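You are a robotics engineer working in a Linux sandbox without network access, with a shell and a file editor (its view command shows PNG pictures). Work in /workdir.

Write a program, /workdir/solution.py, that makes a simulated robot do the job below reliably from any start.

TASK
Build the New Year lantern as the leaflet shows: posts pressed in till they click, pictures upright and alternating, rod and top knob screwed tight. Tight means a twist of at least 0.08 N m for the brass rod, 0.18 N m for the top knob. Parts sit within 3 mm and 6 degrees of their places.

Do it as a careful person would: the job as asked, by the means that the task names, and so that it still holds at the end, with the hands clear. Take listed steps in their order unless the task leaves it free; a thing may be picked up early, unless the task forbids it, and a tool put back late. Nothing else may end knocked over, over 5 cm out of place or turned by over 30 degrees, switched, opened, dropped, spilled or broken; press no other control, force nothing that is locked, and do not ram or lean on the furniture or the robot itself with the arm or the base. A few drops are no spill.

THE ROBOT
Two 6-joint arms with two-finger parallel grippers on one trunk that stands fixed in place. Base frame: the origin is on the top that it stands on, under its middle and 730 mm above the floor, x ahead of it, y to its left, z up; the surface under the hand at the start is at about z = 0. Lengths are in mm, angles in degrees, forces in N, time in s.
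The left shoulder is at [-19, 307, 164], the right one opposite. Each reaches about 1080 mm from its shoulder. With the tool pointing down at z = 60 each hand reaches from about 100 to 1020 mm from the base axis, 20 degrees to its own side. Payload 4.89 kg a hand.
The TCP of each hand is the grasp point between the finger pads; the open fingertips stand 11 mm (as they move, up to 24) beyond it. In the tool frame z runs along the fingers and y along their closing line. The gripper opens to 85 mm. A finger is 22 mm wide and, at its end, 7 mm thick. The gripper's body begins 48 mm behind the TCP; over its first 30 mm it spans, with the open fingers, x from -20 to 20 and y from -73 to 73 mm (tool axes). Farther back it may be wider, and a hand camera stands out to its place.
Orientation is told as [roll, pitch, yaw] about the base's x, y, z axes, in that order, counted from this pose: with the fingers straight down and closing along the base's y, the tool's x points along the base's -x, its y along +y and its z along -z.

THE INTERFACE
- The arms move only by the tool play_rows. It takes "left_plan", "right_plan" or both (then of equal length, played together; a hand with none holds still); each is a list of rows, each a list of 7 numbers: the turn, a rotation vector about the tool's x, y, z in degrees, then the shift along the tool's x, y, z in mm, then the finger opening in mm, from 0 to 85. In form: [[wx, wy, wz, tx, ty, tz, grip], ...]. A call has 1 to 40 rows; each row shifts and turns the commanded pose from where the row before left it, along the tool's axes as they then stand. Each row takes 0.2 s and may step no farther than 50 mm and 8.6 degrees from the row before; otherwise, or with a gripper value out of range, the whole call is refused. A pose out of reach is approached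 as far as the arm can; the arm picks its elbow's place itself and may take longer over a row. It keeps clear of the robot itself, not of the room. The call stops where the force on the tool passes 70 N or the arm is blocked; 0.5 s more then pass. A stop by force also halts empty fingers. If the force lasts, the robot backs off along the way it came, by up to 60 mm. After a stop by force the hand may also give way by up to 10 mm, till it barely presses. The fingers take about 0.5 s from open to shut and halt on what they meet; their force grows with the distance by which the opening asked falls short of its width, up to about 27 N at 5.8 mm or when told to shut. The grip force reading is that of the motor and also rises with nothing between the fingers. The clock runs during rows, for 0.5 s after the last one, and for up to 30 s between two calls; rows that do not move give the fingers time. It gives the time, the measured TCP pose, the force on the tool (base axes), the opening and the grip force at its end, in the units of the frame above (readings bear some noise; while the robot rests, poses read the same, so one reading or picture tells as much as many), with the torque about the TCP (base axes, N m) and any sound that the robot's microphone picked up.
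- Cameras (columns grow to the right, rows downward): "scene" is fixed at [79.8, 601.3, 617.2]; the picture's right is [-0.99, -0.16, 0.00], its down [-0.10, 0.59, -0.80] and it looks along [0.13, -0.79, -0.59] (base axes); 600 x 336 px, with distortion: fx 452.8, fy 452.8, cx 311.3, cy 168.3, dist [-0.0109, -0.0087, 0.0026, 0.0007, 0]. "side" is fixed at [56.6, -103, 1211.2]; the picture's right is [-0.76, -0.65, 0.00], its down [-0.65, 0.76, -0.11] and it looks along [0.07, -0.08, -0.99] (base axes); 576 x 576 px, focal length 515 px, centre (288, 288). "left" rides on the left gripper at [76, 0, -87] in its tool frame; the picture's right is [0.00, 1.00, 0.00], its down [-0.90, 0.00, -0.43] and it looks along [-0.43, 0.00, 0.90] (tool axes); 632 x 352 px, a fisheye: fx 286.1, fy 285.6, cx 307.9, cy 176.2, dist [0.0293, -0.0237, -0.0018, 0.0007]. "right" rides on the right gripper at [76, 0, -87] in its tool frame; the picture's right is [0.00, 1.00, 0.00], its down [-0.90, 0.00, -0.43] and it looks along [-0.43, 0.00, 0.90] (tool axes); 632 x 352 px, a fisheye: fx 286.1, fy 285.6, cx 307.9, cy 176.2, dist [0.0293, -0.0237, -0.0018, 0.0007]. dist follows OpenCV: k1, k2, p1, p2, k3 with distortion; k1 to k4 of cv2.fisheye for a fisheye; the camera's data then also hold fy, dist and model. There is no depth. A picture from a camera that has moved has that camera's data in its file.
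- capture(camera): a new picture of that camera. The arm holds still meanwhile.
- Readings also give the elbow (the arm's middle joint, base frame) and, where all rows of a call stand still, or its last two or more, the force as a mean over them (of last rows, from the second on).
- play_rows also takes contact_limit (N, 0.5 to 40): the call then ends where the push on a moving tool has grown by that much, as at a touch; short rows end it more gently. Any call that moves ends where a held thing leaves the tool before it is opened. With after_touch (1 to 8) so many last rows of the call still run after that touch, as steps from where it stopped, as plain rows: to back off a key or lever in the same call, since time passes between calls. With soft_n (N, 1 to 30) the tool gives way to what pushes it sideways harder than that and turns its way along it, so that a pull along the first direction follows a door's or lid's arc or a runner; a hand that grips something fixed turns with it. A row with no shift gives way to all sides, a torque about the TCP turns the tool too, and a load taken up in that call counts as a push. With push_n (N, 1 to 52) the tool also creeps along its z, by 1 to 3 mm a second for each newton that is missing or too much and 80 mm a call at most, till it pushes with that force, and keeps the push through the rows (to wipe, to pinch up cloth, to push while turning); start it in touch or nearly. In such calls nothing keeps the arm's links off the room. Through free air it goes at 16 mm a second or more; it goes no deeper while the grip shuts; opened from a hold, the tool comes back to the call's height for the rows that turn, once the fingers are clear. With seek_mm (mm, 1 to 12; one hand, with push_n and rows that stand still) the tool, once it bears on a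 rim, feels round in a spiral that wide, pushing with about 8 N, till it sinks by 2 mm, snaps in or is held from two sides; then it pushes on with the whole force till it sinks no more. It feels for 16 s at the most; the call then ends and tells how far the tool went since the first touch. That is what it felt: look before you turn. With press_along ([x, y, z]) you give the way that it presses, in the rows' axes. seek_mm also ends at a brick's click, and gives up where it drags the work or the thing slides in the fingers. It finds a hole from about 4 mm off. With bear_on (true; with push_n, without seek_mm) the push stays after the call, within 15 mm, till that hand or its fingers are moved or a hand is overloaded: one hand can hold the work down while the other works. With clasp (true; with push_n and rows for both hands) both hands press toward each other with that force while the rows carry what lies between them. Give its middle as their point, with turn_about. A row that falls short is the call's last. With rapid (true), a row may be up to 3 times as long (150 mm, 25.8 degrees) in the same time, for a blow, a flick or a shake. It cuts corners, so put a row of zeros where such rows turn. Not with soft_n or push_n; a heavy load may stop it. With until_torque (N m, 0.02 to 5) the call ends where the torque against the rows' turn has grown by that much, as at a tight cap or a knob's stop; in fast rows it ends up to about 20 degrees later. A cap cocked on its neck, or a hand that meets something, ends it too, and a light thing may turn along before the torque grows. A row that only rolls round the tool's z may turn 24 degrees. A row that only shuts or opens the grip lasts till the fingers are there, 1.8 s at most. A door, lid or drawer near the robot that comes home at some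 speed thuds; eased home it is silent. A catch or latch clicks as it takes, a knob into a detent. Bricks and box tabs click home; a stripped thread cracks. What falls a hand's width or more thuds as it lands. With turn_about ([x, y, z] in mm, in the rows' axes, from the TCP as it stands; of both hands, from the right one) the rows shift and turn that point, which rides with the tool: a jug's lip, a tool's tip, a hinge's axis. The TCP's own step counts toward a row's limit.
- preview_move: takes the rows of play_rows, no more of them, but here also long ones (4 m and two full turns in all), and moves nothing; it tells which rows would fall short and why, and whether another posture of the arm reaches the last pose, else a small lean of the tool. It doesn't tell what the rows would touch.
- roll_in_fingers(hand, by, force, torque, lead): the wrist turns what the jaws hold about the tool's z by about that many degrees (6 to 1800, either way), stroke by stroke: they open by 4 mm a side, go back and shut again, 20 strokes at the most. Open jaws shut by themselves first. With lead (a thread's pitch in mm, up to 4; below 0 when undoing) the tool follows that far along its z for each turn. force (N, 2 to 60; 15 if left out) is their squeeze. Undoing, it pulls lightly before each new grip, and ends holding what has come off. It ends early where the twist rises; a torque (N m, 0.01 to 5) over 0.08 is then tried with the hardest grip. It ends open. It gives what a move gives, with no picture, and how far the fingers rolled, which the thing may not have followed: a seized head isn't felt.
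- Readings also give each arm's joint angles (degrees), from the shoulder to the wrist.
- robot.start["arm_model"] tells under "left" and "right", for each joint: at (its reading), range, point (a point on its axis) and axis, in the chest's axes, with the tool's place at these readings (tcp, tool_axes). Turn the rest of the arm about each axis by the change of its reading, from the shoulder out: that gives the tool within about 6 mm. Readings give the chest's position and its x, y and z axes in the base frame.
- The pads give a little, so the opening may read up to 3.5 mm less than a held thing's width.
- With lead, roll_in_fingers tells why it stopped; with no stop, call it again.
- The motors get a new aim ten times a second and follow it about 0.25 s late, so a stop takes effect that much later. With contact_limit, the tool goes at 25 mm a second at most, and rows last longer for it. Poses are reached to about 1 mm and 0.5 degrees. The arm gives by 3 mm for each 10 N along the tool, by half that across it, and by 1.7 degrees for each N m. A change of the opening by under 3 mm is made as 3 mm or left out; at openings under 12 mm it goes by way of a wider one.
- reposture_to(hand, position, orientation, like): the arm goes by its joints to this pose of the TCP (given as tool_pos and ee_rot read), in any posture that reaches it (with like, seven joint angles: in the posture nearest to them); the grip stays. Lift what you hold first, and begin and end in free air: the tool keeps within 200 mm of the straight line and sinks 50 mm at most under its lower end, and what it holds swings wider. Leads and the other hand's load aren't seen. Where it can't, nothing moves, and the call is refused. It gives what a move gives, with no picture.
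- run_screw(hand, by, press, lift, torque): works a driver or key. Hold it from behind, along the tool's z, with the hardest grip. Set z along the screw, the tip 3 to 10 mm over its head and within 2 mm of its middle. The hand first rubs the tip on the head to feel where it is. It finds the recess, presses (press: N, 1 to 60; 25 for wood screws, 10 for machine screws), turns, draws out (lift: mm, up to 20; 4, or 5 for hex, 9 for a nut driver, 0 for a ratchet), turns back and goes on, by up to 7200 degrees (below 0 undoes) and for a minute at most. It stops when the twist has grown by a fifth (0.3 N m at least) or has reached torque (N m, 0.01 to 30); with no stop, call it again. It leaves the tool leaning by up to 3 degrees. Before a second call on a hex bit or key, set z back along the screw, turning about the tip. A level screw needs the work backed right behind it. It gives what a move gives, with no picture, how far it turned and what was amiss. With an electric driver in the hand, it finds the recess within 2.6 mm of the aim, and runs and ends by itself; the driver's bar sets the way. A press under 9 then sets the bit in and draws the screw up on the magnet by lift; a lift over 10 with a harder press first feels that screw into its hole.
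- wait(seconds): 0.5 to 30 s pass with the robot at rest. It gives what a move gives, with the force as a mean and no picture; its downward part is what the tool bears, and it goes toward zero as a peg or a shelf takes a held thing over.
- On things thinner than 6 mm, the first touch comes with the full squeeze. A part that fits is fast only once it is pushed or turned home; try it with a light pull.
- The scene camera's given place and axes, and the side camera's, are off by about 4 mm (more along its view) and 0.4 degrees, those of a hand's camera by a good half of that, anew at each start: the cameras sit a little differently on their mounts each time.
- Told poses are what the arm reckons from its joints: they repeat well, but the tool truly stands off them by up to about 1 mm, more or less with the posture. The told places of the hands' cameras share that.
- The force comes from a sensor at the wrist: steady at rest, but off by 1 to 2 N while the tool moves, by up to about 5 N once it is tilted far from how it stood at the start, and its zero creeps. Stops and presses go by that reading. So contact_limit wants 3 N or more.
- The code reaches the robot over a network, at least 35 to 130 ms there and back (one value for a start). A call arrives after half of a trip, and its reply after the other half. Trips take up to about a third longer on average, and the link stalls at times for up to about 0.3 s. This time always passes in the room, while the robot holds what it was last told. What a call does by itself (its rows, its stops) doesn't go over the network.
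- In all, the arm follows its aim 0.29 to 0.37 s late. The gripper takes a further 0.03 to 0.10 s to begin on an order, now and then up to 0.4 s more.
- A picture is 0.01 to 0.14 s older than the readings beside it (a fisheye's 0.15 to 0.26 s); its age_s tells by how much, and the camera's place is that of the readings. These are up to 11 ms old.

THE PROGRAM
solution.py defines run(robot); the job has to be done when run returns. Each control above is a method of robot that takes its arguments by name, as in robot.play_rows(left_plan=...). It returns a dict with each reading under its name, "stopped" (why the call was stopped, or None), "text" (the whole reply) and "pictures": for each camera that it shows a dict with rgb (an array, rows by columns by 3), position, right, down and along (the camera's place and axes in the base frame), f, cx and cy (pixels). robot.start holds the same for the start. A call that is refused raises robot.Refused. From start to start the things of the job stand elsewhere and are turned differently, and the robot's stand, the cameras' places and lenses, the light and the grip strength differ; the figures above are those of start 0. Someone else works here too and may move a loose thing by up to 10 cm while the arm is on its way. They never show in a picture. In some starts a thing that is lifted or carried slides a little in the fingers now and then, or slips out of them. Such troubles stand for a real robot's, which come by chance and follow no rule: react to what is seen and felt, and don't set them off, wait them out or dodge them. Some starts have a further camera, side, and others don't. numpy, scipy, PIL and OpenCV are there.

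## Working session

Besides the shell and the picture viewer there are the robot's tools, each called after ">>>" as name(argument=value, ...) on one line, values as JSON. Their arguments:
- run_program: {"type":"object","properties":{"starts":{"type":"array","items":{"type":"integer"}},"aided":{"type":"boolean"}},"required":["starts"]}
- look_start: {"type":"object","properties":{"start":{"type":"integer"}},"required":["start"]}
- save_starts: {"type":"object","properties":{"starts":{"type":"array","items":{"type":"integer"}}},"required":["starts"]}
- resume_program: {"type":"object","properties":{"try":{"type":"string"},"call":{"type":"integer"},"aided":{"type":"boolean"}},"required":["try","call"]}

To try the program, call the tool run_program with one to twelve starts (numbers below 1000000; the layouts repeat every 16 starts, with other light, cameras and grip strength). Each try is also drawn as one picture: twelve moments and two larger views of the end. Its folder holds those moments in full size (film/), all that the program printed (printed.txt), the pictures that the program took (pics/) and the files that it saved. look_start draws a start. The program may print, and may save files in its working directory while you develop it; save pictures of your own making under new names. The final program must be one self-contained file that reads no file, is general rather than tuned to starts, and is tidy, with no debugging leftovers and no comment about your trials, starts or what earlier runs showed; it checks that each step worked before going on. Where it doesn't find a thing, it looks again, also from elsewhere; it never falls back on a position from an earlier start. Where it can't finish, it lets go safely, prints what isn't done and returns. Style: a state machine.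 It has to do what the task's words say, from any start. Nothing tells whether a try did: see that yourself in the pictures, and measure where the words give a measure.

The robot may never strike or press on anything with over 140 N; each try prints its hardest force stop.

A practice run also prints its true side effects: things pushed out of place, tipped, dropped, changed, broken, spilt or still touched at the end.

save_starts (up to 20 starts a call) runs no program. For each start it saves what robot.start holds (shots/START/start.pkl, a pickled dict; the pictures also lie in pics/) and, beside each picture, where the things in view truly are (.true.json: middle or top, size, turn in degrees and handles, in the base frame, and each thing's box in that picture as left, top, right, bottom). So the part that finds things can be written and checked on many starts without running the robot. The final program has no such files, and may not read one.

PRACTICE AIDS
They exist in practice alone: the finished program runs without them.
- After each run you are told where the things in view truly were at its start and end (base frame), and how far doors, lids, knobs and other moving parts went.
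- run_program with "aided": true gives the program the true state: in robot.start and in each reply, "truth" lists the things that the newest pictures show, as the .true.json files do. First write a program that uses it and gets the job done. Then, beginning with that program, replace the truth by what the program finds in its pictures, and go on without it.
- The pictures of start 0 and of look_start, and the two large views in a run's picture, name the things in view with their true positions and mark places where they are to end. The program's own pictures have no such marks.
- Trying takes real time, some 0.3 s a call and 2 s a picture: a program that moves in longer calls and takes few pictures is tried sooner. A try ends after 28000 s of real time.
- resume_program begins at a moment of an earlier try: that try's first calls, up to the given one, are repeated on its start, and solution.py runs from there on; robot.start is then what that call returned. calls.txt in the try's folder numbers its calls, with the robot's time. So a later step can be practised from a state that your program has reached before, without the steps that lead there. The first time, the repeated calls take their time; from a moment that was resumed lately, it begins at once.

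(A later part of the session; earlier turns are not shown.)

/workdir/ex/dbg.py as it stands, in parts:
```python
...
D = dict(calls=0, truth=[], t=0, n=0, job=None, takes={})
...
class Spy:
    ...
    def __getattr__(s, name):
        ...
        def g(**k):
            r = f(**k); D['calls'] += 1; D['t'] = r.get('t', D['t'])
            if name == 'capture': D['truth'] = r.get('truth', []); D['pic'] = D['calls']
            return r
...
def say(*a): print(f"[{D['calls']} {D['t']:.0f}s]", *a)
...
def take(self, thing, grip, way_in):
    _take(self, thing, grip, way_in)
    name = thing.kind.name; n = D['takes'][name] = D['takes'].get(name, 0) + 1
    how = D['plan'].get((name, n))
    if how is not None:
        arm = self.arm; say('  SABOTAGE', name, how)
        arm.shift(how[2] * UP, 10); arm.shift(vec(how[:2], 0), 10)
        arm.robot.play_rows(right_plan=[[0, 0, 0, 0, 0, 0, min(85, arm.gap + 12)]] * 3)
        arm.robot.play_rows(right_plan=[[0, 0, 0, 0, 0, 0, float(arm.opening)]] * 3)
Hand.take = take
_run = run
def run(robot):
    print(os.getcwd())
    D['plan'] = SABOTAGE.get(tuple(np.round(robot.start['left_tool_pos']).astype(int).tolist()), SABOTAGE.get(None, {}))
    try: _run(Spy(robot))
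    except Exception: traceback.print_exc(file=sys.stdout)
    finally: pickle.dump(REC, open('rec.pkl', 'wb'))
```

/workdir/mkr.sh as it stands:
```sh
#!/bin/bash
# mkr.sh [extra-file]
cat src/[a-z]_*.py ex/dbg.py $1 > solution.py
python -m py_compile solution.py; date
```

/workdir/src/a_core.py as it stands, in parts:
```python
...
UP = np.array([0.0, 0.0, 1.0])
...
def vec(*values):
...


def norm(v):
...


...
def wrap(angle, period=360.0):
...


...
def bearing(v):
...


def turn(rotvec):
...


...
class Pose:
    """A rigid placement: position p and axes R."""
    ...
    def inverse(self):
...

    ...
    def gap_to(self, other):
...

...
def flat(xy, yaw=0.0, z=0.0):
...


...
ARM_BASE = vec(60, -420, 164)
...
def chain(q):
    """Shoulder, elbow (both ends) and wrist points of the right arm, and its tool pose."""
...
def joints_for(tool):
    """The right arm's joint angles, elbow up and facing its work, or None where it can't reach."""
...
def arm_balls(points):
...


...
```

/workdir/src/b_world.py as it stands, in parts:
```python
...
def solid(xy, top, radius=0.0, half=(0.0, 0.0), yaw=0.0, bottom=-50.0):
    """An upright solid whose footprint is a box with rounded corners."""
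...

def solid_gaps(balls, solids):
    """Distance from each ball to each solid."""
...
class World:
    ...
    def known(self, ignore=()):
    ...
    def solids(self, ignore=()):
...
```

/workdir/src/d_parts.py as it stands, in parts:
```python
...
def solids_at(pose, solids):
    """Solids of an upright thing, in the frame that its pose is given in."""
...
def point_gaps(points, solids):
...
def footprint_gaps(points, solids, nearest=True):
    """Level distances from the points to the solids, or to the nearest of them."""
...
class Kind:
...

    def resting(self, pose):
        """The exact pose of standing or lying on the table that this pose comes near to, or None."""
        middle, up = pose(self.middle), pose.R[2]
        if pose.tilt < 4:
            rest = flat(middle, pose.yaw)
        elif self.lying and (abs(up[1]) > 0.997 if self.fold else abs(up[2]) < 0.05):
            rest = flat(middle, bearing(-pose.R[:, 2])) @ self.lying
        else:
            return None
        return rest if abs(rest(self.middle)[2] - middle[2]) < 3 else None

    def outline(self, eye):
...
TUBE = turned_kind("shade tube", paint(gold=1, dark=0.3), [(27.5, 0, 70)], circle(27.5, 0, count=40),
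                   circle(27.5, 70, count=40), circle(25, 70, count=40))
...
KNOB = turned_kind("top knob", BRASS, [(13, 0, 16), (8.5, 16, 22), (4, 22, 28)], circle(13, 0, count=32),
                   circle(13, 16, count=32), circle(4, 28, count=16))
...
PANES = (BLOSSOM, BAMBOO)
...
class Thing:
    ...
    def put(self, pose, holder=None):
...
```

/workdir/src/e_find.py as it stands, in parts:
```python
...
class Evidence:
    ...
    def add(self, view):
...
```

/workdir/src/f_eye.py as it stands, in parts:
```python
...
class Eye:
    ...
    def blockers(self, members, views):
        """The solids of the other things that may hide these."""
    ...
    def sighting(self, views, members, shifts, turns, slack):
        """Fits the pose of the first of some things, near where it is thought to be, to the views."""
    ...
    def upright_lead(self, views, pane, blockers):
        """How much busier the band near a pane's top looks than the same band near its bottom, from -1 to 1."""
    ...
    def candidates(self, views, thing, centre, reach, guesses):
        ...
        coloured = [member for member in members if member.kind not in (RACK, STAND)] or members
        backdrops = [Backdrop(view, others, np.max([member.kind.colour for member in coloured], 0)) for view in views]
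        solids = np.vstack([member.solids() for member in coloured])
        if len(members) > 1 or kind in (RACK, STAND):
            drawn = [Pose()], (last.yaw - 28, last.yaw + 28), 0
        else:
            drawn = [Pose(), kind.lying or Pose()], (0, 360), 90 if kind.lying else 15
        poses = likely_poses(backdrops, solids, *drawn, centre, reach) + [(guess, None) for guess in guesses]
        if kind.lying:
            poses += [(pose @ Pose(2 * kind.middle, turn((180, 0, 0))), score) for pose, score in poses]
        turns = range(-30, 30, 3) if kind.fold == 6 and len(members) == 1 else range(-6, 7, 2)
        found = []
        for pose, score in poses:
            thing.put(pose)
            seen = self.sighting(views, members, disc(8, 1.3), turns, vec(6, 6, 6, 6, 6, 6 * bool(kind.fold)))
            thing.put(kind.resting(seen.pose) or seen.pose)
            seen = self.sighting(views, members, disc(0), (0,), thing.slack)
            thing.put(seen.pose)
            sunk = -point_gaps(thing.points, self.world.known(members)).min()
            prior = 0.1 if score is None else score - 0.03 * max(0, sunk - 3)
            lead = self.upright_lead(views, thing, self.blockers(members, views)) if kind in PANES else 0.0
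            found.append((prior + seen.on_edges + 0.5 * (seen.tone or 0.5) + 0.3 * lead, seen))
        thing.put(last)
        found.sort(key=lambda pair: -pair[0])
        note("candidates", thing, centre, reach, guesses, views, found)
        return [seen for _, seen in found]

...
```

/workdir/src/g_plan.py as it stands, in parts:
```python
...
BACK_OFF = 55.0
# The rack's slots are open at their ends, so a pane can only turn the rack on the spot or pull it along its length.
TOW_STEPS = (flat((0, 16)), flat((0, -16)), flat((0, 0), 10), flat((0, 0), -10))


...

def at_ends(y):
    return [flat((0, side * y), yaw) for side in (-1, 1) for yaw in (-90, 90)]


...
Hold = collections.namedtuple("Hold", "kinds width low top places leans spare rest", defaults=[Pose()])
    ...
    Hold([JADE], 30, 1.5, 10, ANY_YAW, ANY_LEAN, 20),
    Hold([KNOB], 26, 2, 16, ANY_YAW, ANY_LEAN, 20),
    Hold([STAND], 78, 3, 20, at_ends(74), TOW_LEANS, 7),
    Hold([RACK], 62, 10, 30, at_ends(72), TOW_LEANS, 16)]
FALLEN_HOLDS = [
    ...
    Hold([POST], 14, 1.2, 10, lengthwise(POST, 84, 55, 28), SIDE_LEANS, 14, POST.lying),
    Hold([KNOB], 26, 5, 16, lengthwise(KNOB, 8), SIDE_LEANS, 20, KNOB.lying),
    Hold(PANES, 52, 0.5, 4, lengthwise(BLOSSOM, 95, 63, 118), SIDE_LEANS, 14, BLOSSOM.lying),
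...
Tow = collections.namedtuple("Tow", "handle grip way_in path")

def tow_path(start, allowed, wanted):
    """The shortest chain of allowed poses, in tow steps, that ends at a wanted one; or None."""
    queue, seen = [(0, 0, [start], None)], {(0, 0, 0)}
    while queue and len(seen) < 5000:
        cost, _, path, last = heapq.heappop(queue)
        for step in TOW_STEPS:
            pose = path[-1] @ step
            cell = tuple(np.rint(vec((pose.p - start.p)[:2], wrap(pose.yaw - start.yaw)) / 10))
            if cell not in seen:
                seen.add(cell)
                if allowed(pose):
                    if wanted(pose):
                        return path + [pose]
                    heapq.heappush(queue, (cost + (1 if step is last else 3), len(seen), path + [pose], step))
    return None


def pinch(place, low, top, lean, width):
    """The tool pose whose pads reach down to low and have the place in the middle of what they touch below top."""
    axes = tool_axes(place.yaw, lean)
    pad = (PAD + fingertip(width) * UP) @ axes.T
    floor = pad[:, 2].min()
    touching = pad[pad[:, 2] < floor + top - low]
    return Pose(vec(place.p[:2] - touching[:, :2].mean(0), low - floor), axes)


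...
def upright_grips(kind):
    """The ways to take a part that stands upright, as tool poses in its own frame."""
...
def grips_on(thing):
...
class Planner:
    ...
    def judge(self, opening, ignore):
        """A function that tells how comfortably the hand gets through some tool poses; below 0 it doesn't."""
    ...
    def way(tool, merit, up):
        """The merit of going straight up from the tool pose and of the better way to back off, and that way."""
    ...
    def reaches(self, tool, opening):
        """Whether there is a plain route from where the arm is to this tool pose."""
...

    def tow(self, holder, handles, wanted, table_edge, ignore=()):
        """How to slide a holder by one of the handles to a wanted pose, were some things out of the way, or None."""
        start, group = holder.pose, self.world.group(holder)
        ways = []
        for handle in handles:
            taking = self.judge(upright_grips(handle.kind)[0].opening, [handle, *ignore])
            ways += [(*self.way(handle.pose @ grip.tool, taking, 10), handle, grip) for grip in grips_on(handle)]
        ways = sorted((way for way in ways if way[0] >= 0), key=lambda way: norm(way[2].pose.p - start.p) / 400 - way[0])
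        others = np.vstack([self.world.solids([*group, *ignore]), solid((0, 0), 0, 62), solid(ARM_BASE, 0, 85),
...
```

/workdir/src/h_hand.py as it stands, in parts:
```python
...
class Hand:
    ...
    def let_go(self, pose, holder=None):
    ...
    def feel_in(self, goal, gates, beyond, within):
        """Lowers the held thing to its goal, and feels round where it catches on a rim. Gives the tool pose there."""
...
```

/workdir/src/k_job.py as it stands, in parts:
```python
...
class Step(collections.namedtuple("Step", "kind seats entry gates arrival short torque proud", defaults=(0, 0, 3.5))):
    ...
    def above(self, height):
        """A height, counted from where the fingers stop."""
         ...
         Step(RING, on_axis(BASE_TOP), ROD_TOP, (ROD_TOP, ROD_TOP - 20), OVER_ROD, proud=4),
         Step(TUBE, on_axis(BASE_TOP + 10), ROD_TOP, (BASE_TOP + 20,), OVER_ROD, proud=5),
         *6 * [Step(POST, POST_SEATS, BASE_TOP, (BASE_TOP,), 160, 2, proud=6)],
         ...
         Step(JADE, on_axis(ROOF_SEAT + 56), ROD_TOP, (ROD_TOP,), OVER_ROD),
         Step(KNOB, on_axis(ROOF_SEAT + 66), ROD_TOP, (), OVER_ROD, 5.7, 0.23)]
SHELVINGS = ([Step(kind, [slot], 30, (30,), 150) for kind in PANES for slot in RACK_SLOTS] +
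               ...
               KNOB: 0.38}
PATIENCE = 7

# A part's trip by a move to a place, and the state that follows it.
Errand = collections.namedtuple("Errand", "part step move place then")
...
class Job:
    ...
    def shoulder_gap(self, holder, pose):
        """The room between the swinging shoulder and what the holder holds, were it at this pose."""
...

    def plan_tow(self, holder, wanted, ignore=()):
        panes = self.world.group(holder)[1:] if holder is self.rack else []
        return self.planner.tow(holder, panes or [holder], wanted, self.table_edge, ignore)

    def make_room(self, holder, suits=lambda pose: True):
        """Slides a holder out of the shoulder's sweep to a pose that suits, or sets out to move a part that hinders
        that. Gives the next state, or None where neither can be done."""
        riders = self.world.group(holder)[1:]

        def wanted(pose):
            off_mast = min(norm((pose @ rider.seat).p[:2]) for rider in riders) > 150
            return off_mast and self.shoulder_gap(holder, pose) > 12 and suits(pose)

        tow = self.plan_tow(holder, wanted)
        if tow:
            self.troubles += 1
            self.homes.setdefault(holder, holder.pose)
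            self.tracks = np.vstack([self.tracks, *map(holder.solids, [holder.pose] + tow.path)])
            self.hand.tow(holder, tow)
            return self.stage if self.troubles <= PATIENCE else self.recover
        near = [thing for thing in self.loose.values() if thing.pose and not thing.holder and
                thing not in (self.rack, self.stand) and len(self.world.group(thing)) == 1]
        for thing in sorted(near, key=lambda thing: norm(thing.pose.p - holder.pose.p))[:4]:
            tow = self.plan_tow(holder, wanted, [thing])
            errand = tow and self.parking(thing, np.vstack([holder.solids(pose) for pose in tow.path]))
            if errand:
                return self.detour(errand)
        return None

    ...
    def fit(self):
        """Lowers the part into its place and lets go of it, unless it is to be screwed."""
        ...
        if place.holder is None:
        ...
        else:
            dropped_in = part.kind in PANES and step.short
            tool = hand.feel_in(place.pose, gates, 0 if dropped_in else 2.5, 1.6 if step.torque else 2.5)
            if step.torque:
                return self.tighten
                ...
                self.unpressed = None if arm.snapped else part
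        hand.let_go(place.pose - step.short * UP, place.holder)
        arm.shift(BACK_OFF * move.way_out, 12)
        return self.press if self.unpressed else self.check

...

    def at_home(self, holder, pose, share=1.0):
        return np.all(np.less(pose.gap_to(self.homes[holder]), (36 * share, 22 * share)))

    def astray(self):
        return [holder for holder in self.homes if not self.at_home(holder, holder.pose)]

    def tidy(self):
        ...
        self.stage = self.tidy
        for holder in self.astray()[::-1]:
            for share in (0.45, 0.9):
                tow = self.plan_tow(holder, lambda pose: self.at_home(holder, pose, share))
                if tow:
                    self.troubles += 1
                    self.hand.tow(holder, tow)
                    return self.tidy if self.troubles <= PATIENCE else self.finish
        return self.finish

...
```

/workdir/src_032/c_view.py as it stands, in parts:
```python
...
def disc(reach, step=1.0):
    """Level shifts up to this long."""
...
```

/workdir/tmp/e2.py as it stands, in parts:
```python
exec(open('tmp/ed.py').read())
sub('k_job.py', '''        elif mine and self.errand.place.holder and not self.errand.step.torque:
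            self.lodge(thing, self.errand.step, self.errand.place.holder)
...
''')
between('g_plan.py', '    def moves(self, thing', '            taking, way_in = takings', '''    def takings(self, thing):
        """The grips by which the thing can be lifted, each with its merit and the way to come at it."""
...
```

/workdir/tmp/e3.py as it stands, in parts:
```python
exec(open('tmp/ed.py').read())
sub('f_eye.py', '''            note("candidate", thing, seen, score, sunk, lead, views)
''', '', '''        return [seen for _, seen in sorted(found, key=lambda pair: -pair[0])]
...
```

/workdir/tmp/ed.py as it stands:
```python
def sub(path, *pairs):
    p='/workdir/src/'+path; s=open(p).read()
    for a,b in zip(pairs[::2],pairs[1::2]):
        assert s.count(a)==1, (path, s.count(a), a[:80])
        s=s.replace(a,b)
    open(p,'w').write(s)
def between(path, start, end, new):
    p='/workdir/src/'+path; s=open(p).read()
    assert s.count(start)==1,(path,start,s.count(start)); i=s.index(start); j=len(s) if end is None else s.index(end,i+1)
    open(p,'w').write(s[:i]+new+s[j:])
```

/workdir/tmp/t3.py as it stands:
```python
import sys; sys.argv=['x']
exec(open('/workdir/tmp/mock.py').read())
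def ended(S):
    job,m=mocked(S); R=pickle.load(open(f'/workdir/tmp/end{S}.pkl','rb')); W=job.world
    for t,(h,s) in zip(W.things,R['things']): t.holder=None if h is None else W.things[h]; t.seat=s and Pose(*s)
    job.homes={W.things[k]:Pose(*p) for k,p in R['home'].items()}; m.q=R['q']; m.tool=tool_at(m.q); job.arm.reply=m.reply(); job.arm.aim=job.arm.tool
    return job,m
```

```bash
cd /workdir && cat > tmp/e4.py <<'EOF'
exec(open('tmp/ed.py').read())
between('g_plan.py', 'def tow_path(', 'def pinch(', '''def tow_path(start, steps, linked, lack):
    """A short chain of linked poses, made of these steps, to one that lacks nothing; or None."""
    queue, seen = [(0, 0, 0, [start], None)], {(0, 0, 0)}
    while queue and len(seen) < 3000:
        *_, cost, path, last = heapq.heappop(queue)
        for step in steps:
            pose = path[-1] @ step
            cell = tuple(np.rint(vec((pose.p - start.p)[:2], wrap(pose.yaw - start.yaw)) / 10))
            fresh = cell not in seen
            seen.add(cell)
            if fresh and linked(path[-1], pose):
                spent, left = cost + (1 if step is last else 3), lack(pose)
                if left <= 0:
                    return path + [pose]
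                heapq.heappush(queue, (spent + left / 10, len(seen), spent, path + [pose], step))
    return None


''')
sub('g_plan.py', '''TOW_STEPS = (flat((0, 16)), flat((0, -16)), flat((0, 0), 10), flat((0, 0), -10))
''', '''PANE_STEPS = (flat((0, 16)), flat((0, -16)), flat((0, 0), 10), flat((0, 0), -10))
ALL_STEPS = (*PANE_STEPS, flat((16, 0)), flat((-16, 0)))
''', '''def at_ends(y):
    return [flat((0, side * y), yaw) for side in (-1, 1) for yaw in (-90, 90)]
''', '''def crosswise(*ys):
    return [flat((0, y), yaw) for y in ys for yaw in (-90, 90)]
''', 'at_ends(74)', 'crosswise(-74, 74)', 'at_ends(72)', 'crosswise(-72, -36, 0, 36, 72)')
between('g_plan.py', '    def tow(self', None, '''    def tow(self, holder, handles, lack, table_edge, ignore=()):
        """How to slide a holder by one of the handles to a pose that lacks nothing, were some things out of the way.

        Where no one grip gets it there, this is the first leg of the way. None where there is no way.
        """
        start, group, opening = holder.pose, self.world.group(holder), upright_grips(handles[0].kind)[0].opening
        steps = ALL_STEPS if holder in handles else PANE_STEPS
        others = np.vstack([self.world.solids([*group, *ignore]), solid((0, 0), 0, 62), solid(ARM_BASE, 0, 85),
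                            solid((300, table_edge - 470), 0, 0, (600, 500))])
        others = others[footprint_gaps(start.p[None], others, nearest=False)[0] < 420]
        rim = holder.kind.skin[holder.kind.skin[:, 2] == 0]
        least = min(6.0, footprint_gaps(start(rim), others).min() - 1)
        towing = self.judge(opening, [*group, *ignore])
        riders = np.vstack([holder.kind.blocks] + [rider.solids(rider.seat) for rider in group[1:]])

        def clear(_, pose):
            return footprint_gaps(pose(rim), others).min() >= least

        def holds(tow, pose):
            tool = pose @ start.inverse() @ tow.handle.pose @ tow.grip.tool
            return (towing([tool, tool + BACK_OFF * UP]) >= 0 and
                    solid_gaps(arm_balls(chain(joints_for(tool))[0]), solids_at(pose, riders)).min() > 2)

        def path_by(tows):
            linked = lambda a, b: clear(a, b) and any(holds(tow, b) and holds(tow, a) for tow in tows)
            return tow_path(start, steps, linked, lack)

        def reached(tow):
            return ignore or self.reaches(tow.handle.pose @ tow.grip.tool + BACK_OFF * tow.way_in, opening)

        def leg(tow, path):
            return tow._replace(path=list(itertools.takewhile(functools.partial(holds, tow), path)))

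        free, rated = tow_path(start, steps, clear, lack), []
        for handle in handles if free else ():
            taking = self.judge(opening, [handle, *ignore])
            for grip in grips_on(handle):
                merit, way_in = self.way(handle.pose @ grip.tool, taking, 10)
                tow = Tow(handle, grip, way_in, None)
                rated.append((merit, merit + holds(tow, free[-1]) - norm(handle.pose.p - start.p) / 400, tow))
        takeable = [tow for merit, _, tow in sorted(rated, key=lambda entry: -entry[1]) if merit >= 0]
        for tow in filter(reached, takeable[:10 if steps is PANE_STEPS else 3]):
            path = path_by([tow])
            if path:
                return tow._replace(path=path)
        path = takeable and steps is ALL_STEPS and path_by([tow for *_, tow in rated])
        legs = sorted((leg(tow, path) for tow in takeable if path), key=lambda tow: -len(tow.path))
        return next((tow for tow in legs if len(tow.path) > 1 and reached(tow)), None)
''')
sub('k_job.py', '''    def plan_tow(self, holder, wanted, ignore=()):''', '''    def plan_tow(self, holder, lack, ignore=()):''',
'panes or [holder], wanted,', 'panes or [holder], lack,', '''        def wanted(pose):
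            off_mast = min(norm((pose @ rider.seat).p[:2]) for rider in riders) > 150
            return off_mast and self.shoulder_gap(holder, pose) > 12 and suits(pose)

        tow = self.plan_tow(holder, wanted)
''', '''        def lack(pose):
            off_mast = min(norm((pose @ rider.seat).p[:2]) for rider in riders)
            return max(0, 150 - off_mast, 12 - self.shoulder_gap(holder, pose)) or float(not suits(pose))

        tow = self.plan_tow(holder, lack)
''', 'self.plan_tow(holder, wanted, [thing])', 'self.plan_tow(holder, lack, [thing])',
'''    def at_home(self, holder, pose, share=1.0):
        return np.all(np.less(pose.gap_to(self.homes[holder]), (36 * share, 22 * share)))

    def astray(self):
        return [holder for holder in self.homes if not self.at_home(holder, holder.pose)]
''', '''    def homesick(self, holder, share, pose):
        """By how much a holder at this pose would be farther from its home than this share of what will do."""
        return np.maximum(0, pose.gap_to(self.homes[holder]) - share * AT_HOME) @ (1, 1.6)

    def astray(self):
        return [holder for holder in self.homes if self.homesick(holder, 1, holder.pose)]
''', '''            for share in (0.45, 0.9):
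                tow = self.plan_tow(holder, lambda pose: self.at_home(holder, pose, share))
''', '''            for share in (0.5, 0.9):
                tow = self.plan_tow(holder, functools.partial(self.homesick, holder, share))
''', 'PATIENCE = 7\n', 'PATIENCE = 7\nAT_HOME = vec(40, 23)\n')
EOF
python tmp/e4.py; cat > tmp/t4.py <<'EOF'
exec(open('/workdir/tmp/t3.py').read())
for S in (1,8,10,7):
    job,m=ended(S); state=job.tidy
    while state==job.tidy:
        t=time.process_time(); state=state(); print(S,[np.round(h.pose.gap_to(p)) for h,p in job.homes.items()],f'{time.process_time()-t:.0f}s',np.round(job.arm.joints),flush=True)
EOF
OMP_NUM_THREADS=1 timeout 550 python tmp/t4.py
```

```text
1 [array([15., 10.])] 1s [ 60.  -4.   0. 134. 110. 106. -38.]
1 [array([15., 10.])] 0s [ 60.  -4.   0. 134. 110. 106. -38.]
8 [array([39., 10.])] 22s [ -9. -24.   0. 149.  90.  69.  28.]
8 [array([39., 10.])] 0s [ -9. -24.   0. 149.  90.  69.  28.]
10 [array([106.,  40.])] 26s [-44. -16.   0. 143.  87.  87.   3.]
10 [array([35., 20.])] 23s [-57. -26.   0. 146.  96.  85.  10.]
10 [array([35., 20.])] 0s [-57. -26.   0. 146.  96.  85.  10.]
7 [array([16., 10.])] 0s [ 20. -16.   0. 147. 118. 112. 121.]
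7 [array([16., 10.])] 0s [ 20. -16.   0. 147. 118. 112. 121.]
```

```bash
cd /workdir && cat > tmp/e5.py <<'EOF'
exec(open('tmp/ed.py').read())
sub('k_job.py', '''        for holder in self.astray()[::-1]:
            for share in (0.5, 0.9):
                tow = self.plan_tow(holder, functools.partial(self.homesick, holder, share))
                if tow:
                    self.troubles += 1
                    self.hand.tow(holder, tow)
                    return self.tidy if self.troubles <= PATIENCE else self.finish
''', '''        for holder, share in itertools.product(reversed(self.homes), (0.5, 0.85)):
            lack = functools.partial(self.homesick, holder, share)
            tow = lack(holder.pose) > 6 and self.plan_tow(holder, lack)
            if tow:
                self.troubles += 1
                self.hand.tow(holder, tow)
                return self.tidy if self.troubles <= PATIENCE else self.finish
''', 'OVER_ROD, proud=5)', 'OVER_ROD, proud=7)', 'OVER_ROD, 5.7, 0.23)', 'OVER_ROD, 7.4, 0.23)',
'''            dropped_in = part.kind in PANES and step.short
            tool = hand.feel_in(place.pose, gates, 0 if dropped_in else 2.5, 1.6 if step.torque else 2.5)
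''', '''            beyond = 0 if part.kind in PANES and step.short else 2.5
            tool = hand.feel_in(place.pose, gates, beyond, step.above(step.entry) / 2 if step.torque else 2.5)
''', '''        hand.let_go(place.pose - step.short * UP, place.holder)
''', '''        hand.let_go(place.pose - step.short * UP if place.holder else part.kind.resting(place.pose), place.holder)
''')
sub('g_plan.py', 'Hold([KNOB], 26, 2, 16', 'Hold([KNOB], 28, 2, 16', 'Hold([KNOB], 26, 5, 16', 'Hold([KNOB], 28, 5, 16')
sub('d_parts.py', '''    def resting(self, pose):
        """The exact pose of standing or lying on the table that this pose comes near to, or None."""
        middle, up = pose(self.middle), pose.R[2]
        if pose.tilt < 4:
            rest = flat(middle, pose.yaw)
        elif self.lying and (abs(up[1]) > 0.997 if self.fold else abs(up[2]) < 0.05):
            rest = flat(middle, bearing(-pose.R[:, 2])) @ self.lying
        else:
            return None
        return rest if abs(rest(self.middle)[2] - middle[2]) < 3 else None
''', '''    def resting(self, pose, within=3.0):
        """The exact pose of standing or lying on the table that this pose comes within so many mm and degrees of."""
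        middle, slopes = pose(self.middle), np.degrees(np.arccos(np.clip(np.abs(pose.R[2]), 0, 1)))
        if pose.tilt < within:
            rest = flat(middle, pose.yaw)
        elif self.lying and (slopes[1] if self.fold else 90 - slopes[2]) < within:
            rest = flat(middle, bearing(-pose.R[:, 2])) @ self.lying
        else:
            return None
        return rest if abs(rest(self.middle)[2] - middle[2]) < within else None

    def flipped(self, pose):
        return pose @ Pose(2 * self.middle, turn((180, 0, 0)))
''')
between('f_eye.py', '        if kind.lying:\n            poses +=', '        thing.put(last)\n        found.sort', '''        if kind.lying and kind is not TUBE:
            poses += [(kind.flipped(pose), score) for pose, score in poses if score is not None]
        turns = range(-30, 30, 3) if kind.fold == 6 and len(members) == 1 else range(-6, 7, 2)
        found, around = [], self.world.known(members)
        for pose, score in poses:
            thing.put(kind.flipped(pose) if kind is TUBE and pose.tilt > 90 else pose)
            free = self.sighting(views, members, disc(8, 1.3), turns, vec(6, 6, 6, 6, 6, 6 * bool(kind.fold))).pose
            rest = kind.resting(free, 10)
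            for variant in [rest] * bool(rest) + [free] * (not kind.resting(free)):
                thing.put(variant)
                seen = self.sighting(views, members, disc(4 * (variant is rest)), (0,), thing.slack)
                thing.put(seen.pose)
                gap = point_gaps(thing.points, around).min()
                afloat, sunk = variant is free and gap > 10, max(0, -gap - 3) * (score is not None)
                lead = self.upright_lead(views, thing, self.blockers(members, views)) if kind in PANES else 0.0
                merit = (score or 0.1) + seen.on_edges + 0.5 * (seen.tone or 0.5) + 0.3 * lead
                found.append((merit - 0.2 * afloat - 0.03 * sunk, seen))
''')
s=open('ex/dbg.py').read()
i=s.index("    if how is not None:"); j=s.index("Hand.take = take")
s=s[:i]+"    D['drop'] = how\n"+s[j:]
s=s.replace("            r = f(**k);","""            if name == 'play_rows' and D.get('drop') is not None and len(k['right_plan']) > 4:
                rows = k['right_plan']; n = int(D.pop('drop') * (len(rows) - 3)); g0 = rows[0][6]; wide = min(85, D['job'].arm.gap + 14); say('  SABOTAGE row', n, 'of', len(rows))
                k['right_plan'] = rows[:n] + [row[:6] + [wide] for row in rows[n:n + 2]] + [[0] * 6 + [wide]] * 2 + [[0] * 6 + [g0]] * 3
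            r = f(**k);""")
s=s.replace("    print(os.getcwd())\n    D['plan'] = SABOTAGE.get(tuple(np.round(robot.start['left_tool_pos']).astype(int).tolist()), SABOTAGE.get(None, {}))","    D['plan'] = SABOTAGE.get(int(os.getcwd().split('start')[-1]), {})")
open('ex/dbg.py','w').write(s)
EOF
python tmp/e5.py; cat > ex/sab.py <<'EOF'
SABOTAGE = {5: {('post', 2): 0.05, ('post', 6): 0.5}, 6: {('blossom pane', 1): 0.05, ('bamboo pane', 2): 0.4}, 11: {('rod', 1): 0.05, ('top knob', 1): 0.2},
            13: {('light ring', 1): 0.15, ('shade tube', 1): 0.1, ('crown', 1): 0.15, ('roof', 1): 0.1, ('jade ring', 1): 0.2},
            14: {('post', 1): 0.15, ('blossom pane', 3): 0.15}, 15: {('post', 4): 0.95, ('bamboo pane', 3): 0.95}}
EOF
./mkr.sh ex/sab.py; OMP_NUM_THREADS=1 timeout 550 python tmp/t4.py
```

```text
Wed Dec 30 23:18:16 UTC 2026
1 [array([15., 10.])] 1s [ 60.  -4.   0. 134. 110. 106. -38.]
1 [array([15., 10.])] 0s [ 60.  -4.   0. 134. 110. 106. -38.]
8 [array([39., 10.])] 22s [ -9. -24.   0. 149.  90.  69.  28.]
8 [array([39., 10.])] 2s [ -9. -24.   0. 149.  90.  69.  28.]
10 [array([106.,  40.])] 27s [-44. -16.   0. 143.  87.  87.   3.]
10 [array([35., 20.])] 23s [-57. -26.   0. 146.  96.  85.  10.]
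10 [array([35., 10.])] 20s [ -65.  -31.    0.  148.   93.   84. -168.]
10 [array([20., 10.])] 0s [ 37. -20.   0. 151. 112. 126. -58.]
10 [array([20., 10.])] 0s [ 37. -20.   0. 151. 112. 126. -58.]
7 [array([16., 10.])] 0s [ 20. -16.   0. 147. 118. 112. 121.]
7 [array([16., 10.])] 0s [ 20. -16.   0. 147. 118. 112. 121.]
```

```bash
cd /workdir && ls && cat ex/sab.py && cat mkr.sh && wc -l src/*.py solution.py && python -c "import ast;ast.parse(open('solution.py').read())"
```

```text
__pycache__
ex
lib0.py
mk.sh
mk2.sh
mk3.sh
mkr.sh
pics
pr.sh
runs
shots
solution.py
src
src_032
src_old
start0
tmp
SABOTAGE = {5: {('post', 2): 0.05, ('post', 6): 0.5}, 6: {('blossom pane', 1): 0.05, ('bamboo pane', 2): 0.4}, 11: {('rod', 1): 0.05, ('top knob', 1): 0.2},
            13: {('light ring', 1): 0.15, ('shade tube', 1): 0.1, ('crown', 1): 0.15, ('roof', 1): 0.1, ('jade ring', 1): 0.2},
            14: {('post', 1): 0.15, ('blossom pane', 3): 0.15}, 15: {('post', 4): 0.95, ('bamboo pane', 3): 0.95}}
#!/bin/bash
# mkr.sh [extra-file]
cat src/[a-z]_*.py ex/dbg.py $1 > solution.py
python -m py_compile solution.py; date
   212 src/a_core.py
   300 src/b_world.py
   273 src/c_view.py
   191 src/d_parts.py
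   153 src/e_find.py
   277 src/f_eye.py
   291 src/g_plan.py
   175 src/h_hand.py
   545 src/k_job.py
  2501 solution.py
  4918 total
```

>>> run_program(starts=[0,1,5,6,7,8,10,11,12,13,14,15], aided=true)

```text
start 0: the program ran to its end; ended at 1450 s after 496 calls; force stops 0; side effects: none; picture: runs/034_start0/film.png
truly, at the start (base frame, mm): lantern base middle [122.0, -184.0, 19.0], turned -47.0 degrees; light ring middle [448.0, -590.0, 10.0], turned -169.0 degrees; shade tube middle [398.0, 117.0, 35.0], turned -174.0 degrees; lantern crown middle [388.0, -148.0, 5.0], turned -35.0 degrees; blossom pane middle [166.0, 166.0, 69.0], turned 34.0 degrees; blossom pane middle [186.0, 136.0, 69.0], turned 34.0 degrees; blossom pane middle [207.0, 106.0, 69.0], turned 34.0 degrees; bamboo pane middle [227.0, 77.0, 69.0], turned 34.0 degrees; bamboo pane middle [248.0, 47.0, 69.0], turned 34.0 degrees; bamboo pane middle [268.0, 17.0, 69.0], turned 34.0 degrees; lantern roof middle [417.0, -399.0, 28.0], turned -89.0 degrees; jade ring middle [210.0, -594.0, 5.0], turned -27.0 degrees; brass rod middle [247.0, -509.0, 92.0], turned 172.0 degrees; lantern post middle [242.0, -385.0, 69.0], turned 172.0 degrees; lantern post middle [237.0, -425.0, 69.0], turned 172.0 degrees; lantern post middle [231.0, -464.0, 69.0], turned 172.0 degrees
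truly, at the end (base frame, mm): lantern base middle [585.0, -536.0, 19.0], turned 71.0 degrees; light ring middle [585.0, -537.0, 36.0], turned 172.0 degrees; shade tube middle [585.0, -538.0, 71.0], turned 45.0 degrees; lantern crown middle [585.0, -536.0, 121.0], turned -169.0 degrees; blossom pane middle [528.0, -516.0, 77.0], turned -109.0 degrees; blossom pane middle [630.0, -496.0, 77.0], turned 131.0 degrees; blossom pane middle [596.0, -596.0, 77.0], turned 11.0 degrees; bamboo pane middle [539.0, -576.0, 77.0], turned -49.0 degrees; bamboo pane middle [573.0, -477.0, 77.0], turned 11.0 degrees; bamboo pane middle [642.0, -556.0, 77.0], turned -108.0 degrees; lantern roof middle [584.0, -537.0, 154.0], turned -168.0 degrees; jade ring middle [584.0, -536.0, 187.0], turned -137.0 degrees; brass rod middle [585.0, -536.0, 114.0], turned 157.0 degrees; lantern post middle [653.0, -523.0, 74.0], turned -94.0 degrees; lantern post middle [607.0, -470.0, 74.0], turned -48.0 degrees; lantern post middle [631.0, -589.0, 74.0], turned 146.0 degrees
[ 0.4 -0.5  2.7] p [ 407.9 -493.9   30.2]
[452 1354s]   lower [-0.3  1.4  1.6] F [ 0.4 -0.5  2.7]
[454 1358s] check cpu 115
[455 1358s]   see top knob ok q 0.42 tone 0.93 moved [-0.8 -6.9  0. ] 0.0 
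[455 1358s] next_step cpu 115
[455 1358s] fetch cpu 121
[455 1358s]   move top knob [ 407.2 -512.9   13. ] z [-0. -7. -7.] to [ 396. -554.   13.] z [-0. -7. -7.] merit 1.25 w 28
[457 1366s]   see top knob ok q 0.56 tone 0.95 moved [0.5 1.  0. ] 0.0 
[460 1372s]   grasp top knob gap 26.4 F [0.4 0.  2.1] off [0.  0.  0.2]
[461 1374s] bring cpu 122
[463 1375s]   see top knob ok q 0.58 tone 0.97 moved [-0.2  6.9  1.5] -0.0 
[464 1377s] fit cpu 122
[465 1381s]   stop: stopped in row 17 (right hand): LIM F [ 0.8 -0.2  2.3] p [ 396.6 -543.7   30.3]
[465 1381s]   lower [ 0.4 -0.4  1.4] F [ 0.8 -0.2  2.3]
[467 1384s] check cpu 122
[468 1384s]   see top knob ok q 0.50 tone 0.94 moved [ 0.5 -8.1  0. ] 0.0 
[468 1384s] next_step cpu 122
[468 1384s] fetch cpu 128
[468 1384s]   move top knob [ 396.5 -562.1   13. ] z [ 0. -7. -7.] to [ 396. -542.   13.] z [-0. -7. -7.] merit 1.25 w 28
[470 1392s]   see top knob ok q 0.48 tone 0.94 moved [0.1 0.5 0. ] 0.0 
[473 1398s]   grasp top knob gap 26.4 F [ 0.7 -0.3  2.3] off [0.  0.1 0.2]
[474 1399s] bring cpu 128
[476 1400s]   see top knob ok q 0.59 tone 0.97 moved [-0.2  7.2  1.3] -0.0 
[477 1402s] fit cpu 128
[478 1406s]   stop: stopped in row 17 (right hand): LIM F [ 1.3 -0.3  2.6] p [ 396.2 -532.2   30.4]
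[478 1406s]   lower [ 0.  -0.6  1.3] F [ 1.3 -0.3  2.6]
[480 1410s] check cpu 128
[481 1410s]   see top knob ok q 0.55 tone 0.94 moved [-0.4 -8.5  0. ] 0.0 
[481 1410s] next_step cpu 128
[481 1410s] fetch cpu 135
[481 1410s]   move top knob [ 395.6 -550.5   13. ] z [ 0. -7. -7.] to [ 384. -590.   13.] z [-0. -7. -7.] merit 1.26 w 28
[483 1417s]   see top knob ok q 0.52 tone 0.93 moved [0.3 0.5 0. ] 0.0 
[486 1424s]   grasp top knob gap 26.0 F [ 1.1 -0.1  1.8] off [ 0.2 -0.2  0.3]
[487 1425s] bring cpu 135
[489 1427s]   see top knob ok q 0.60 tone 1.0 moved [-0.1  7.6  1.5] -22.2 
[490 1428s] fit cpu 135
[491 1432s]   stop: stopped in row 17 (right hand): LIM F [ 1.4 -0.4  2.8] p [ 384.1 -579.9   30.7]
[491 1432s]   lower [-0.   0.7  1.7] F [ 1.4 -0.4  2.8]
[493 1436s] check cpu 135
[494 1436s]   see top knob ok q 0.44 tone 0.93 moved [-0.3 -6.8  0. ] 0.0 
[494 1436s] next_step cpu 135
[494 1436s] recover cpu 142
[494 1436s] resume cpu 142
[494 1436s] tidy cpu 142
[494 1436s] finish cpu 142
Not done: the top knob is not in place.

start 1: the program ran to its end; ended at 1086 s after 380 calls; force stops 0; side effects: none; picture: runs/034_start1/film.png
truly, at the start (base frame, mm): lantern base middle [378.0, -373.0, 19.0], turned 102.0 degrees; light ring middle [361.0, -788.0, 10.0], turned -98.0 degrees; shade tube middle [191.0, -41.0, 35.0], turned 0.0 degrees; lantern crown middle [405.0, 0.0, 5.0], turned -49.0 degrees; blossom pane middle [150.0, -109.0, 69.0], turned 1.0 degrees; blossom pane middle [150.0, -145.0, 69.0], turned 1.0 degrees; blossom pane middle [151.0, -181.0, 69.0], turned 1.0 degrees; bamboo pane middle [151.0, -217.0, 69.0], turned 1.0 degrees; bamboo pane middle [153.0, -251.0, 69.0], turned 1.0 degrees; bamboo pane middle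 [236.0, -290.0, 29.0], turned -180.0 degrees; lantern roof middle [428.0, -627.0, 28.0], turned -89.0 degrees; jade ring middle [112.0, -766.0, 5.0], turned -8.0 degrees; brass rod middle [172.0, -697.0, 92.0], turned 168.0 degrees; lantern post middle [174.0, -573.0, 69.0], turned 168.0 degrees; lantern post middle [166.0, -612.0, 69.0], turned 168.0 degrees; lantern post middle [158.0, -652.0, 69.0], turned 168.0 degrees
truly, at the end (base frame, mm): lantern base middle [418.0, -360.0, 19.0], turned 36.0 degrees; light ring middle [418.0, -360.0, 36.0], turned -1.0 degrees; shade tube middle [417.0, -360.0, 71.0], turned -69.0 degrees; lantern crown middle [418.0, -360.0, 121.0], turned -144.0 degrees; blossom pane middle [394.0, -417.0, 77.0], turned -24.0 degrees; blossom pane middle [383.0, -312.0, 77.0], turned 36.0 degrees; blossom pane middle [479.0, -354.0, 77.0], turned -84.0 degrees; bamboo pane middle [142.0, -168.0, 69.0], turned 78.0 degrees; bamboo pane middle [37.0, -140.0, 69.0], turned -102.0 degrees; bamboo pane middle [236.0, -101.0, 29.0], turned -102.0 degrees; lantern roof middle [428.0, -627.0, 28.0], turned -89.0 degrees; jade ring middle [112.0, -766.0, 5.0], turned -8.0 degrees; brass rod middle [418.0, -360.0, 114.0], turned 164.0 degrees; lantern post middle [483.0, -388.0, 74.0], turned 65.0 degrees; lantern post middle [411.0, -291.0, 74.0], turned 80.0 degrees; lantern post middle [475.0, -319.0, 74.0], turned 98.0 degrees
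 moved [0.6 1.2 0. ] 0.1 err [-1.2 -3.2 -0.5] yaw 0 tilt 0.6/0
Trouble: the bamboo pane is not seen in the fingers.
[361 1045s] recover cpu 106
[361 1045s] resume cpu 106
[361 1045s] fetch cpu 106
[361 1045s]   move bamboo pane [  36.8 -146.8   54.5] z [-1. -3. -9.] to [  36.9 -146.4    6. ] z [-1. -3. -9.] merit 0.55 w 4
[361 1045s] bring cpu 106
[364 1052s]   see bamboo pane NO q 0.65 tone 0.33 moved [  0.3  -0.4 -23. ] 0.6 err [ -0.6  -6.3 -23.4] yaw 1 tilt 0.5/0
[364 1052s]   see bamboo pane NO q 0.44 tone 0.28 moved [ 0.8  1.6 -0. ] 0.1 err [-0.6 -3.5 -0.4] yaw 0 tilt 0.3/0
Trouble: the bamboo pane is not seen in the fingers.
[364 1052s] recover cpu 106
[364 1052s] resume cpu 106
[364 1052s] fetch cpu 106
[364 1052s]   move bamboo pane [  36.7 -145.4   53.6] z [-1. -3. -9.] to [  36.9 -146.4    6. ] z [-1. -3. -9.] merit 0.55 w 4
[364 1052s] bring cpu 106
[367 1059s]   see bamboo pane NO q 0.71 tone 0.27 moved [  0.2  -0.3 -23.4] 0.5 err [ -0.4  -6.3 -23.7] yaw 1 tilt 0.4/0
[367 1059s]   see bamboo pane NO q 0.50 tone 0.25 moved [0.6 1.5 0. ] 0.0 err [-0.5 -3.7 -0.3] yaw 0 tilt 0.6/0
Trouble: the bamboo pane is not seen in the fingers.
[367 1059s] recover cpu 106
[367 1059s] resume cpu 106
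[367 1059s] fetch cpu 106
[367 1059s]   move bamboo pane [  37.5 -145.5   53.7] z [-1. -3. -9.] to [  36.9 -146.4    6. ] z [-1. -3. -9.] merit 0.55 w 4
[367 1059s] bring cpu 106
[370 1066s]   see bamboo pane NO q 0.62 tone 0.28 moved [  0.2  -0.3 -23.2] 0.5 err [ -0.7  -5.8 -23.6] yaw 1 tilt 0.4/0
[370 1066s]   see bamboo pane NO q 0.51 tone 0.2 moved [0.6 1.5 0. ] 0.0 err [-0.8 -3.2 -0.4] yaw 0 tilt 0.6/0
Trouble: the bamboo pane is not seen in the fingers.
[370 1066s] recover cpu 106
[370 1066s] resume cpu 106
[370 1066s] fetch cpu 106
[370 1066s]   move bamboo pane [  37.2 -147.    54.6] z [-1. -3. -9.] to [  36.9 -146.4    6. ] z [-1. -3. -9.] merit 0.55 w 4
[370 1066s] bring cpu 106
[373 1073s]   see bamboo pane ok q 0.58 tone 0.42 moved [  0.5  -0.4 -22.9] 0.8 err [ -0.7  -5.9 -22.9] yaw 1 tilt 0.9/0
[373 1073s]   see rack ok q 0.66 tone None moved [ 0.9 -1.4  0. ] -0.2 
[374 1074s] fit cpu 106
[375 1078s]   lower [ 0.3  0.4 -2.6] F [ 0.4  0.4 -0.3]
[377 1081s] check cpu 106
[378 1081s]   see rack ok q 0.73 tone None moved [-0.4  0.1  0. ] -0.4 
[378 1081s] tidy cpu 106
[378 1081s] finish cpu 106
Not done: the bamboo pane is not in place; the roof is not in place; the jade ring is not in place; the top knob is not in place; the rack is not back in its place.

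start 5: the program ran to its end; ended at 1029 s after 342 calls; force stops 0; side effects: none; picture: runs/034_start5/film.png
truly, at the start (base frame, mm): lantern base middle [294.0, -530.0, 19.0], turned -10.0 degrees; light ring middle [229.0, -952.0, 10.0], turned -7.0 degrees; shade tube middle [69.0, -171.0, 35.0], turned -102.0 degrees; lantern crown middle [507.0, -210.0, 5.0], turned -42.0 degrees; blossom pane middle [231.0, -151.0, 69.0], turned -5.0 degrees; blossom pane middle [227.0, -187.0, 69.0], turned -5.0 degrees; blossom pane middle [224.0, -223.0, 69.0], turned -5.0 degrees; bamboo pane middle [221.0, -259.0, 69.0], turned -5.0 degrees; bamboo pane middle [217.0, -295.0, 69.0], turned -5.0 degrees; bamboo pane middle [214.0, -331.0, 69.0], turned -5.0 degrees; lantern roof middle [391.0, -758.0, 28.0], turned -96.0 degrees; jade ring middle [478.0, -942.0, 5.0], turned 12.0 degrees; brass rod middle [150.0, -810.0, 92.0], turned -179.0 degrees; lantern post middle [127.0, -688.0, 69.0], turned -179.0 degrees; lantern post middle [128.0, -728.0, 69.0], turned -179.0 degrees; lantern post middle [128.0, -768.0, 69.0], turned -179.0 degrees
truly, at the end (base frame, mm): lantern base middle [407.0, -525.0, 19.0], turned -130.0 degrees; light ring middle [407.0, -524.0, 36.0], turned 105.0 degrees; shade tube middle [407.0, -523.0, 71.0], turned -174.0 degrees; lantern crown middle [507.0, -210.0, 5.0], turned -42.0 degrees; blossom pane middle [234.0, -147.0, 69.0], turned 3.0 degrees; blossom pane middle [235.0, -183.0, 69.0], turned 3.0 degrees; blossom pane middle [237.0, -219.0, 69.0], turned 3.0 degrees; bamboo pane middle [239.0, -258.0, 69.0], turned 3.0 degrees; bamboo pane middle [240.0, -293.0, 69.0], turned 3.0 degrees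; bamboo pane middle [241.0, -329.0, 69.0], turned 3.0 degrees; lantern roof middle [391.0, -758.0, 28.0], turned -96.0 degrees; jade ring middle [478.0, -942.0, 5.0], turned 12.0 degrees; brass rod middle [407.0, -525.0, 114.0], turned 151.0 degrees; lantern post middle [127.0, -688.0, 69.0], turned -179.0 degrees; lantern post middle [128.0, -728.0, 69.0], turned -179.0 degrees; lantern post middle [547.0, -538.0, 7.0], turned 8.0 degrees
s]   move post [ 558.3 -612.4    3.3] z [ 1. -4. -9.] to [ 492. -648.    0.] z [ 3.  8. -5.] merit 0.26 w 14
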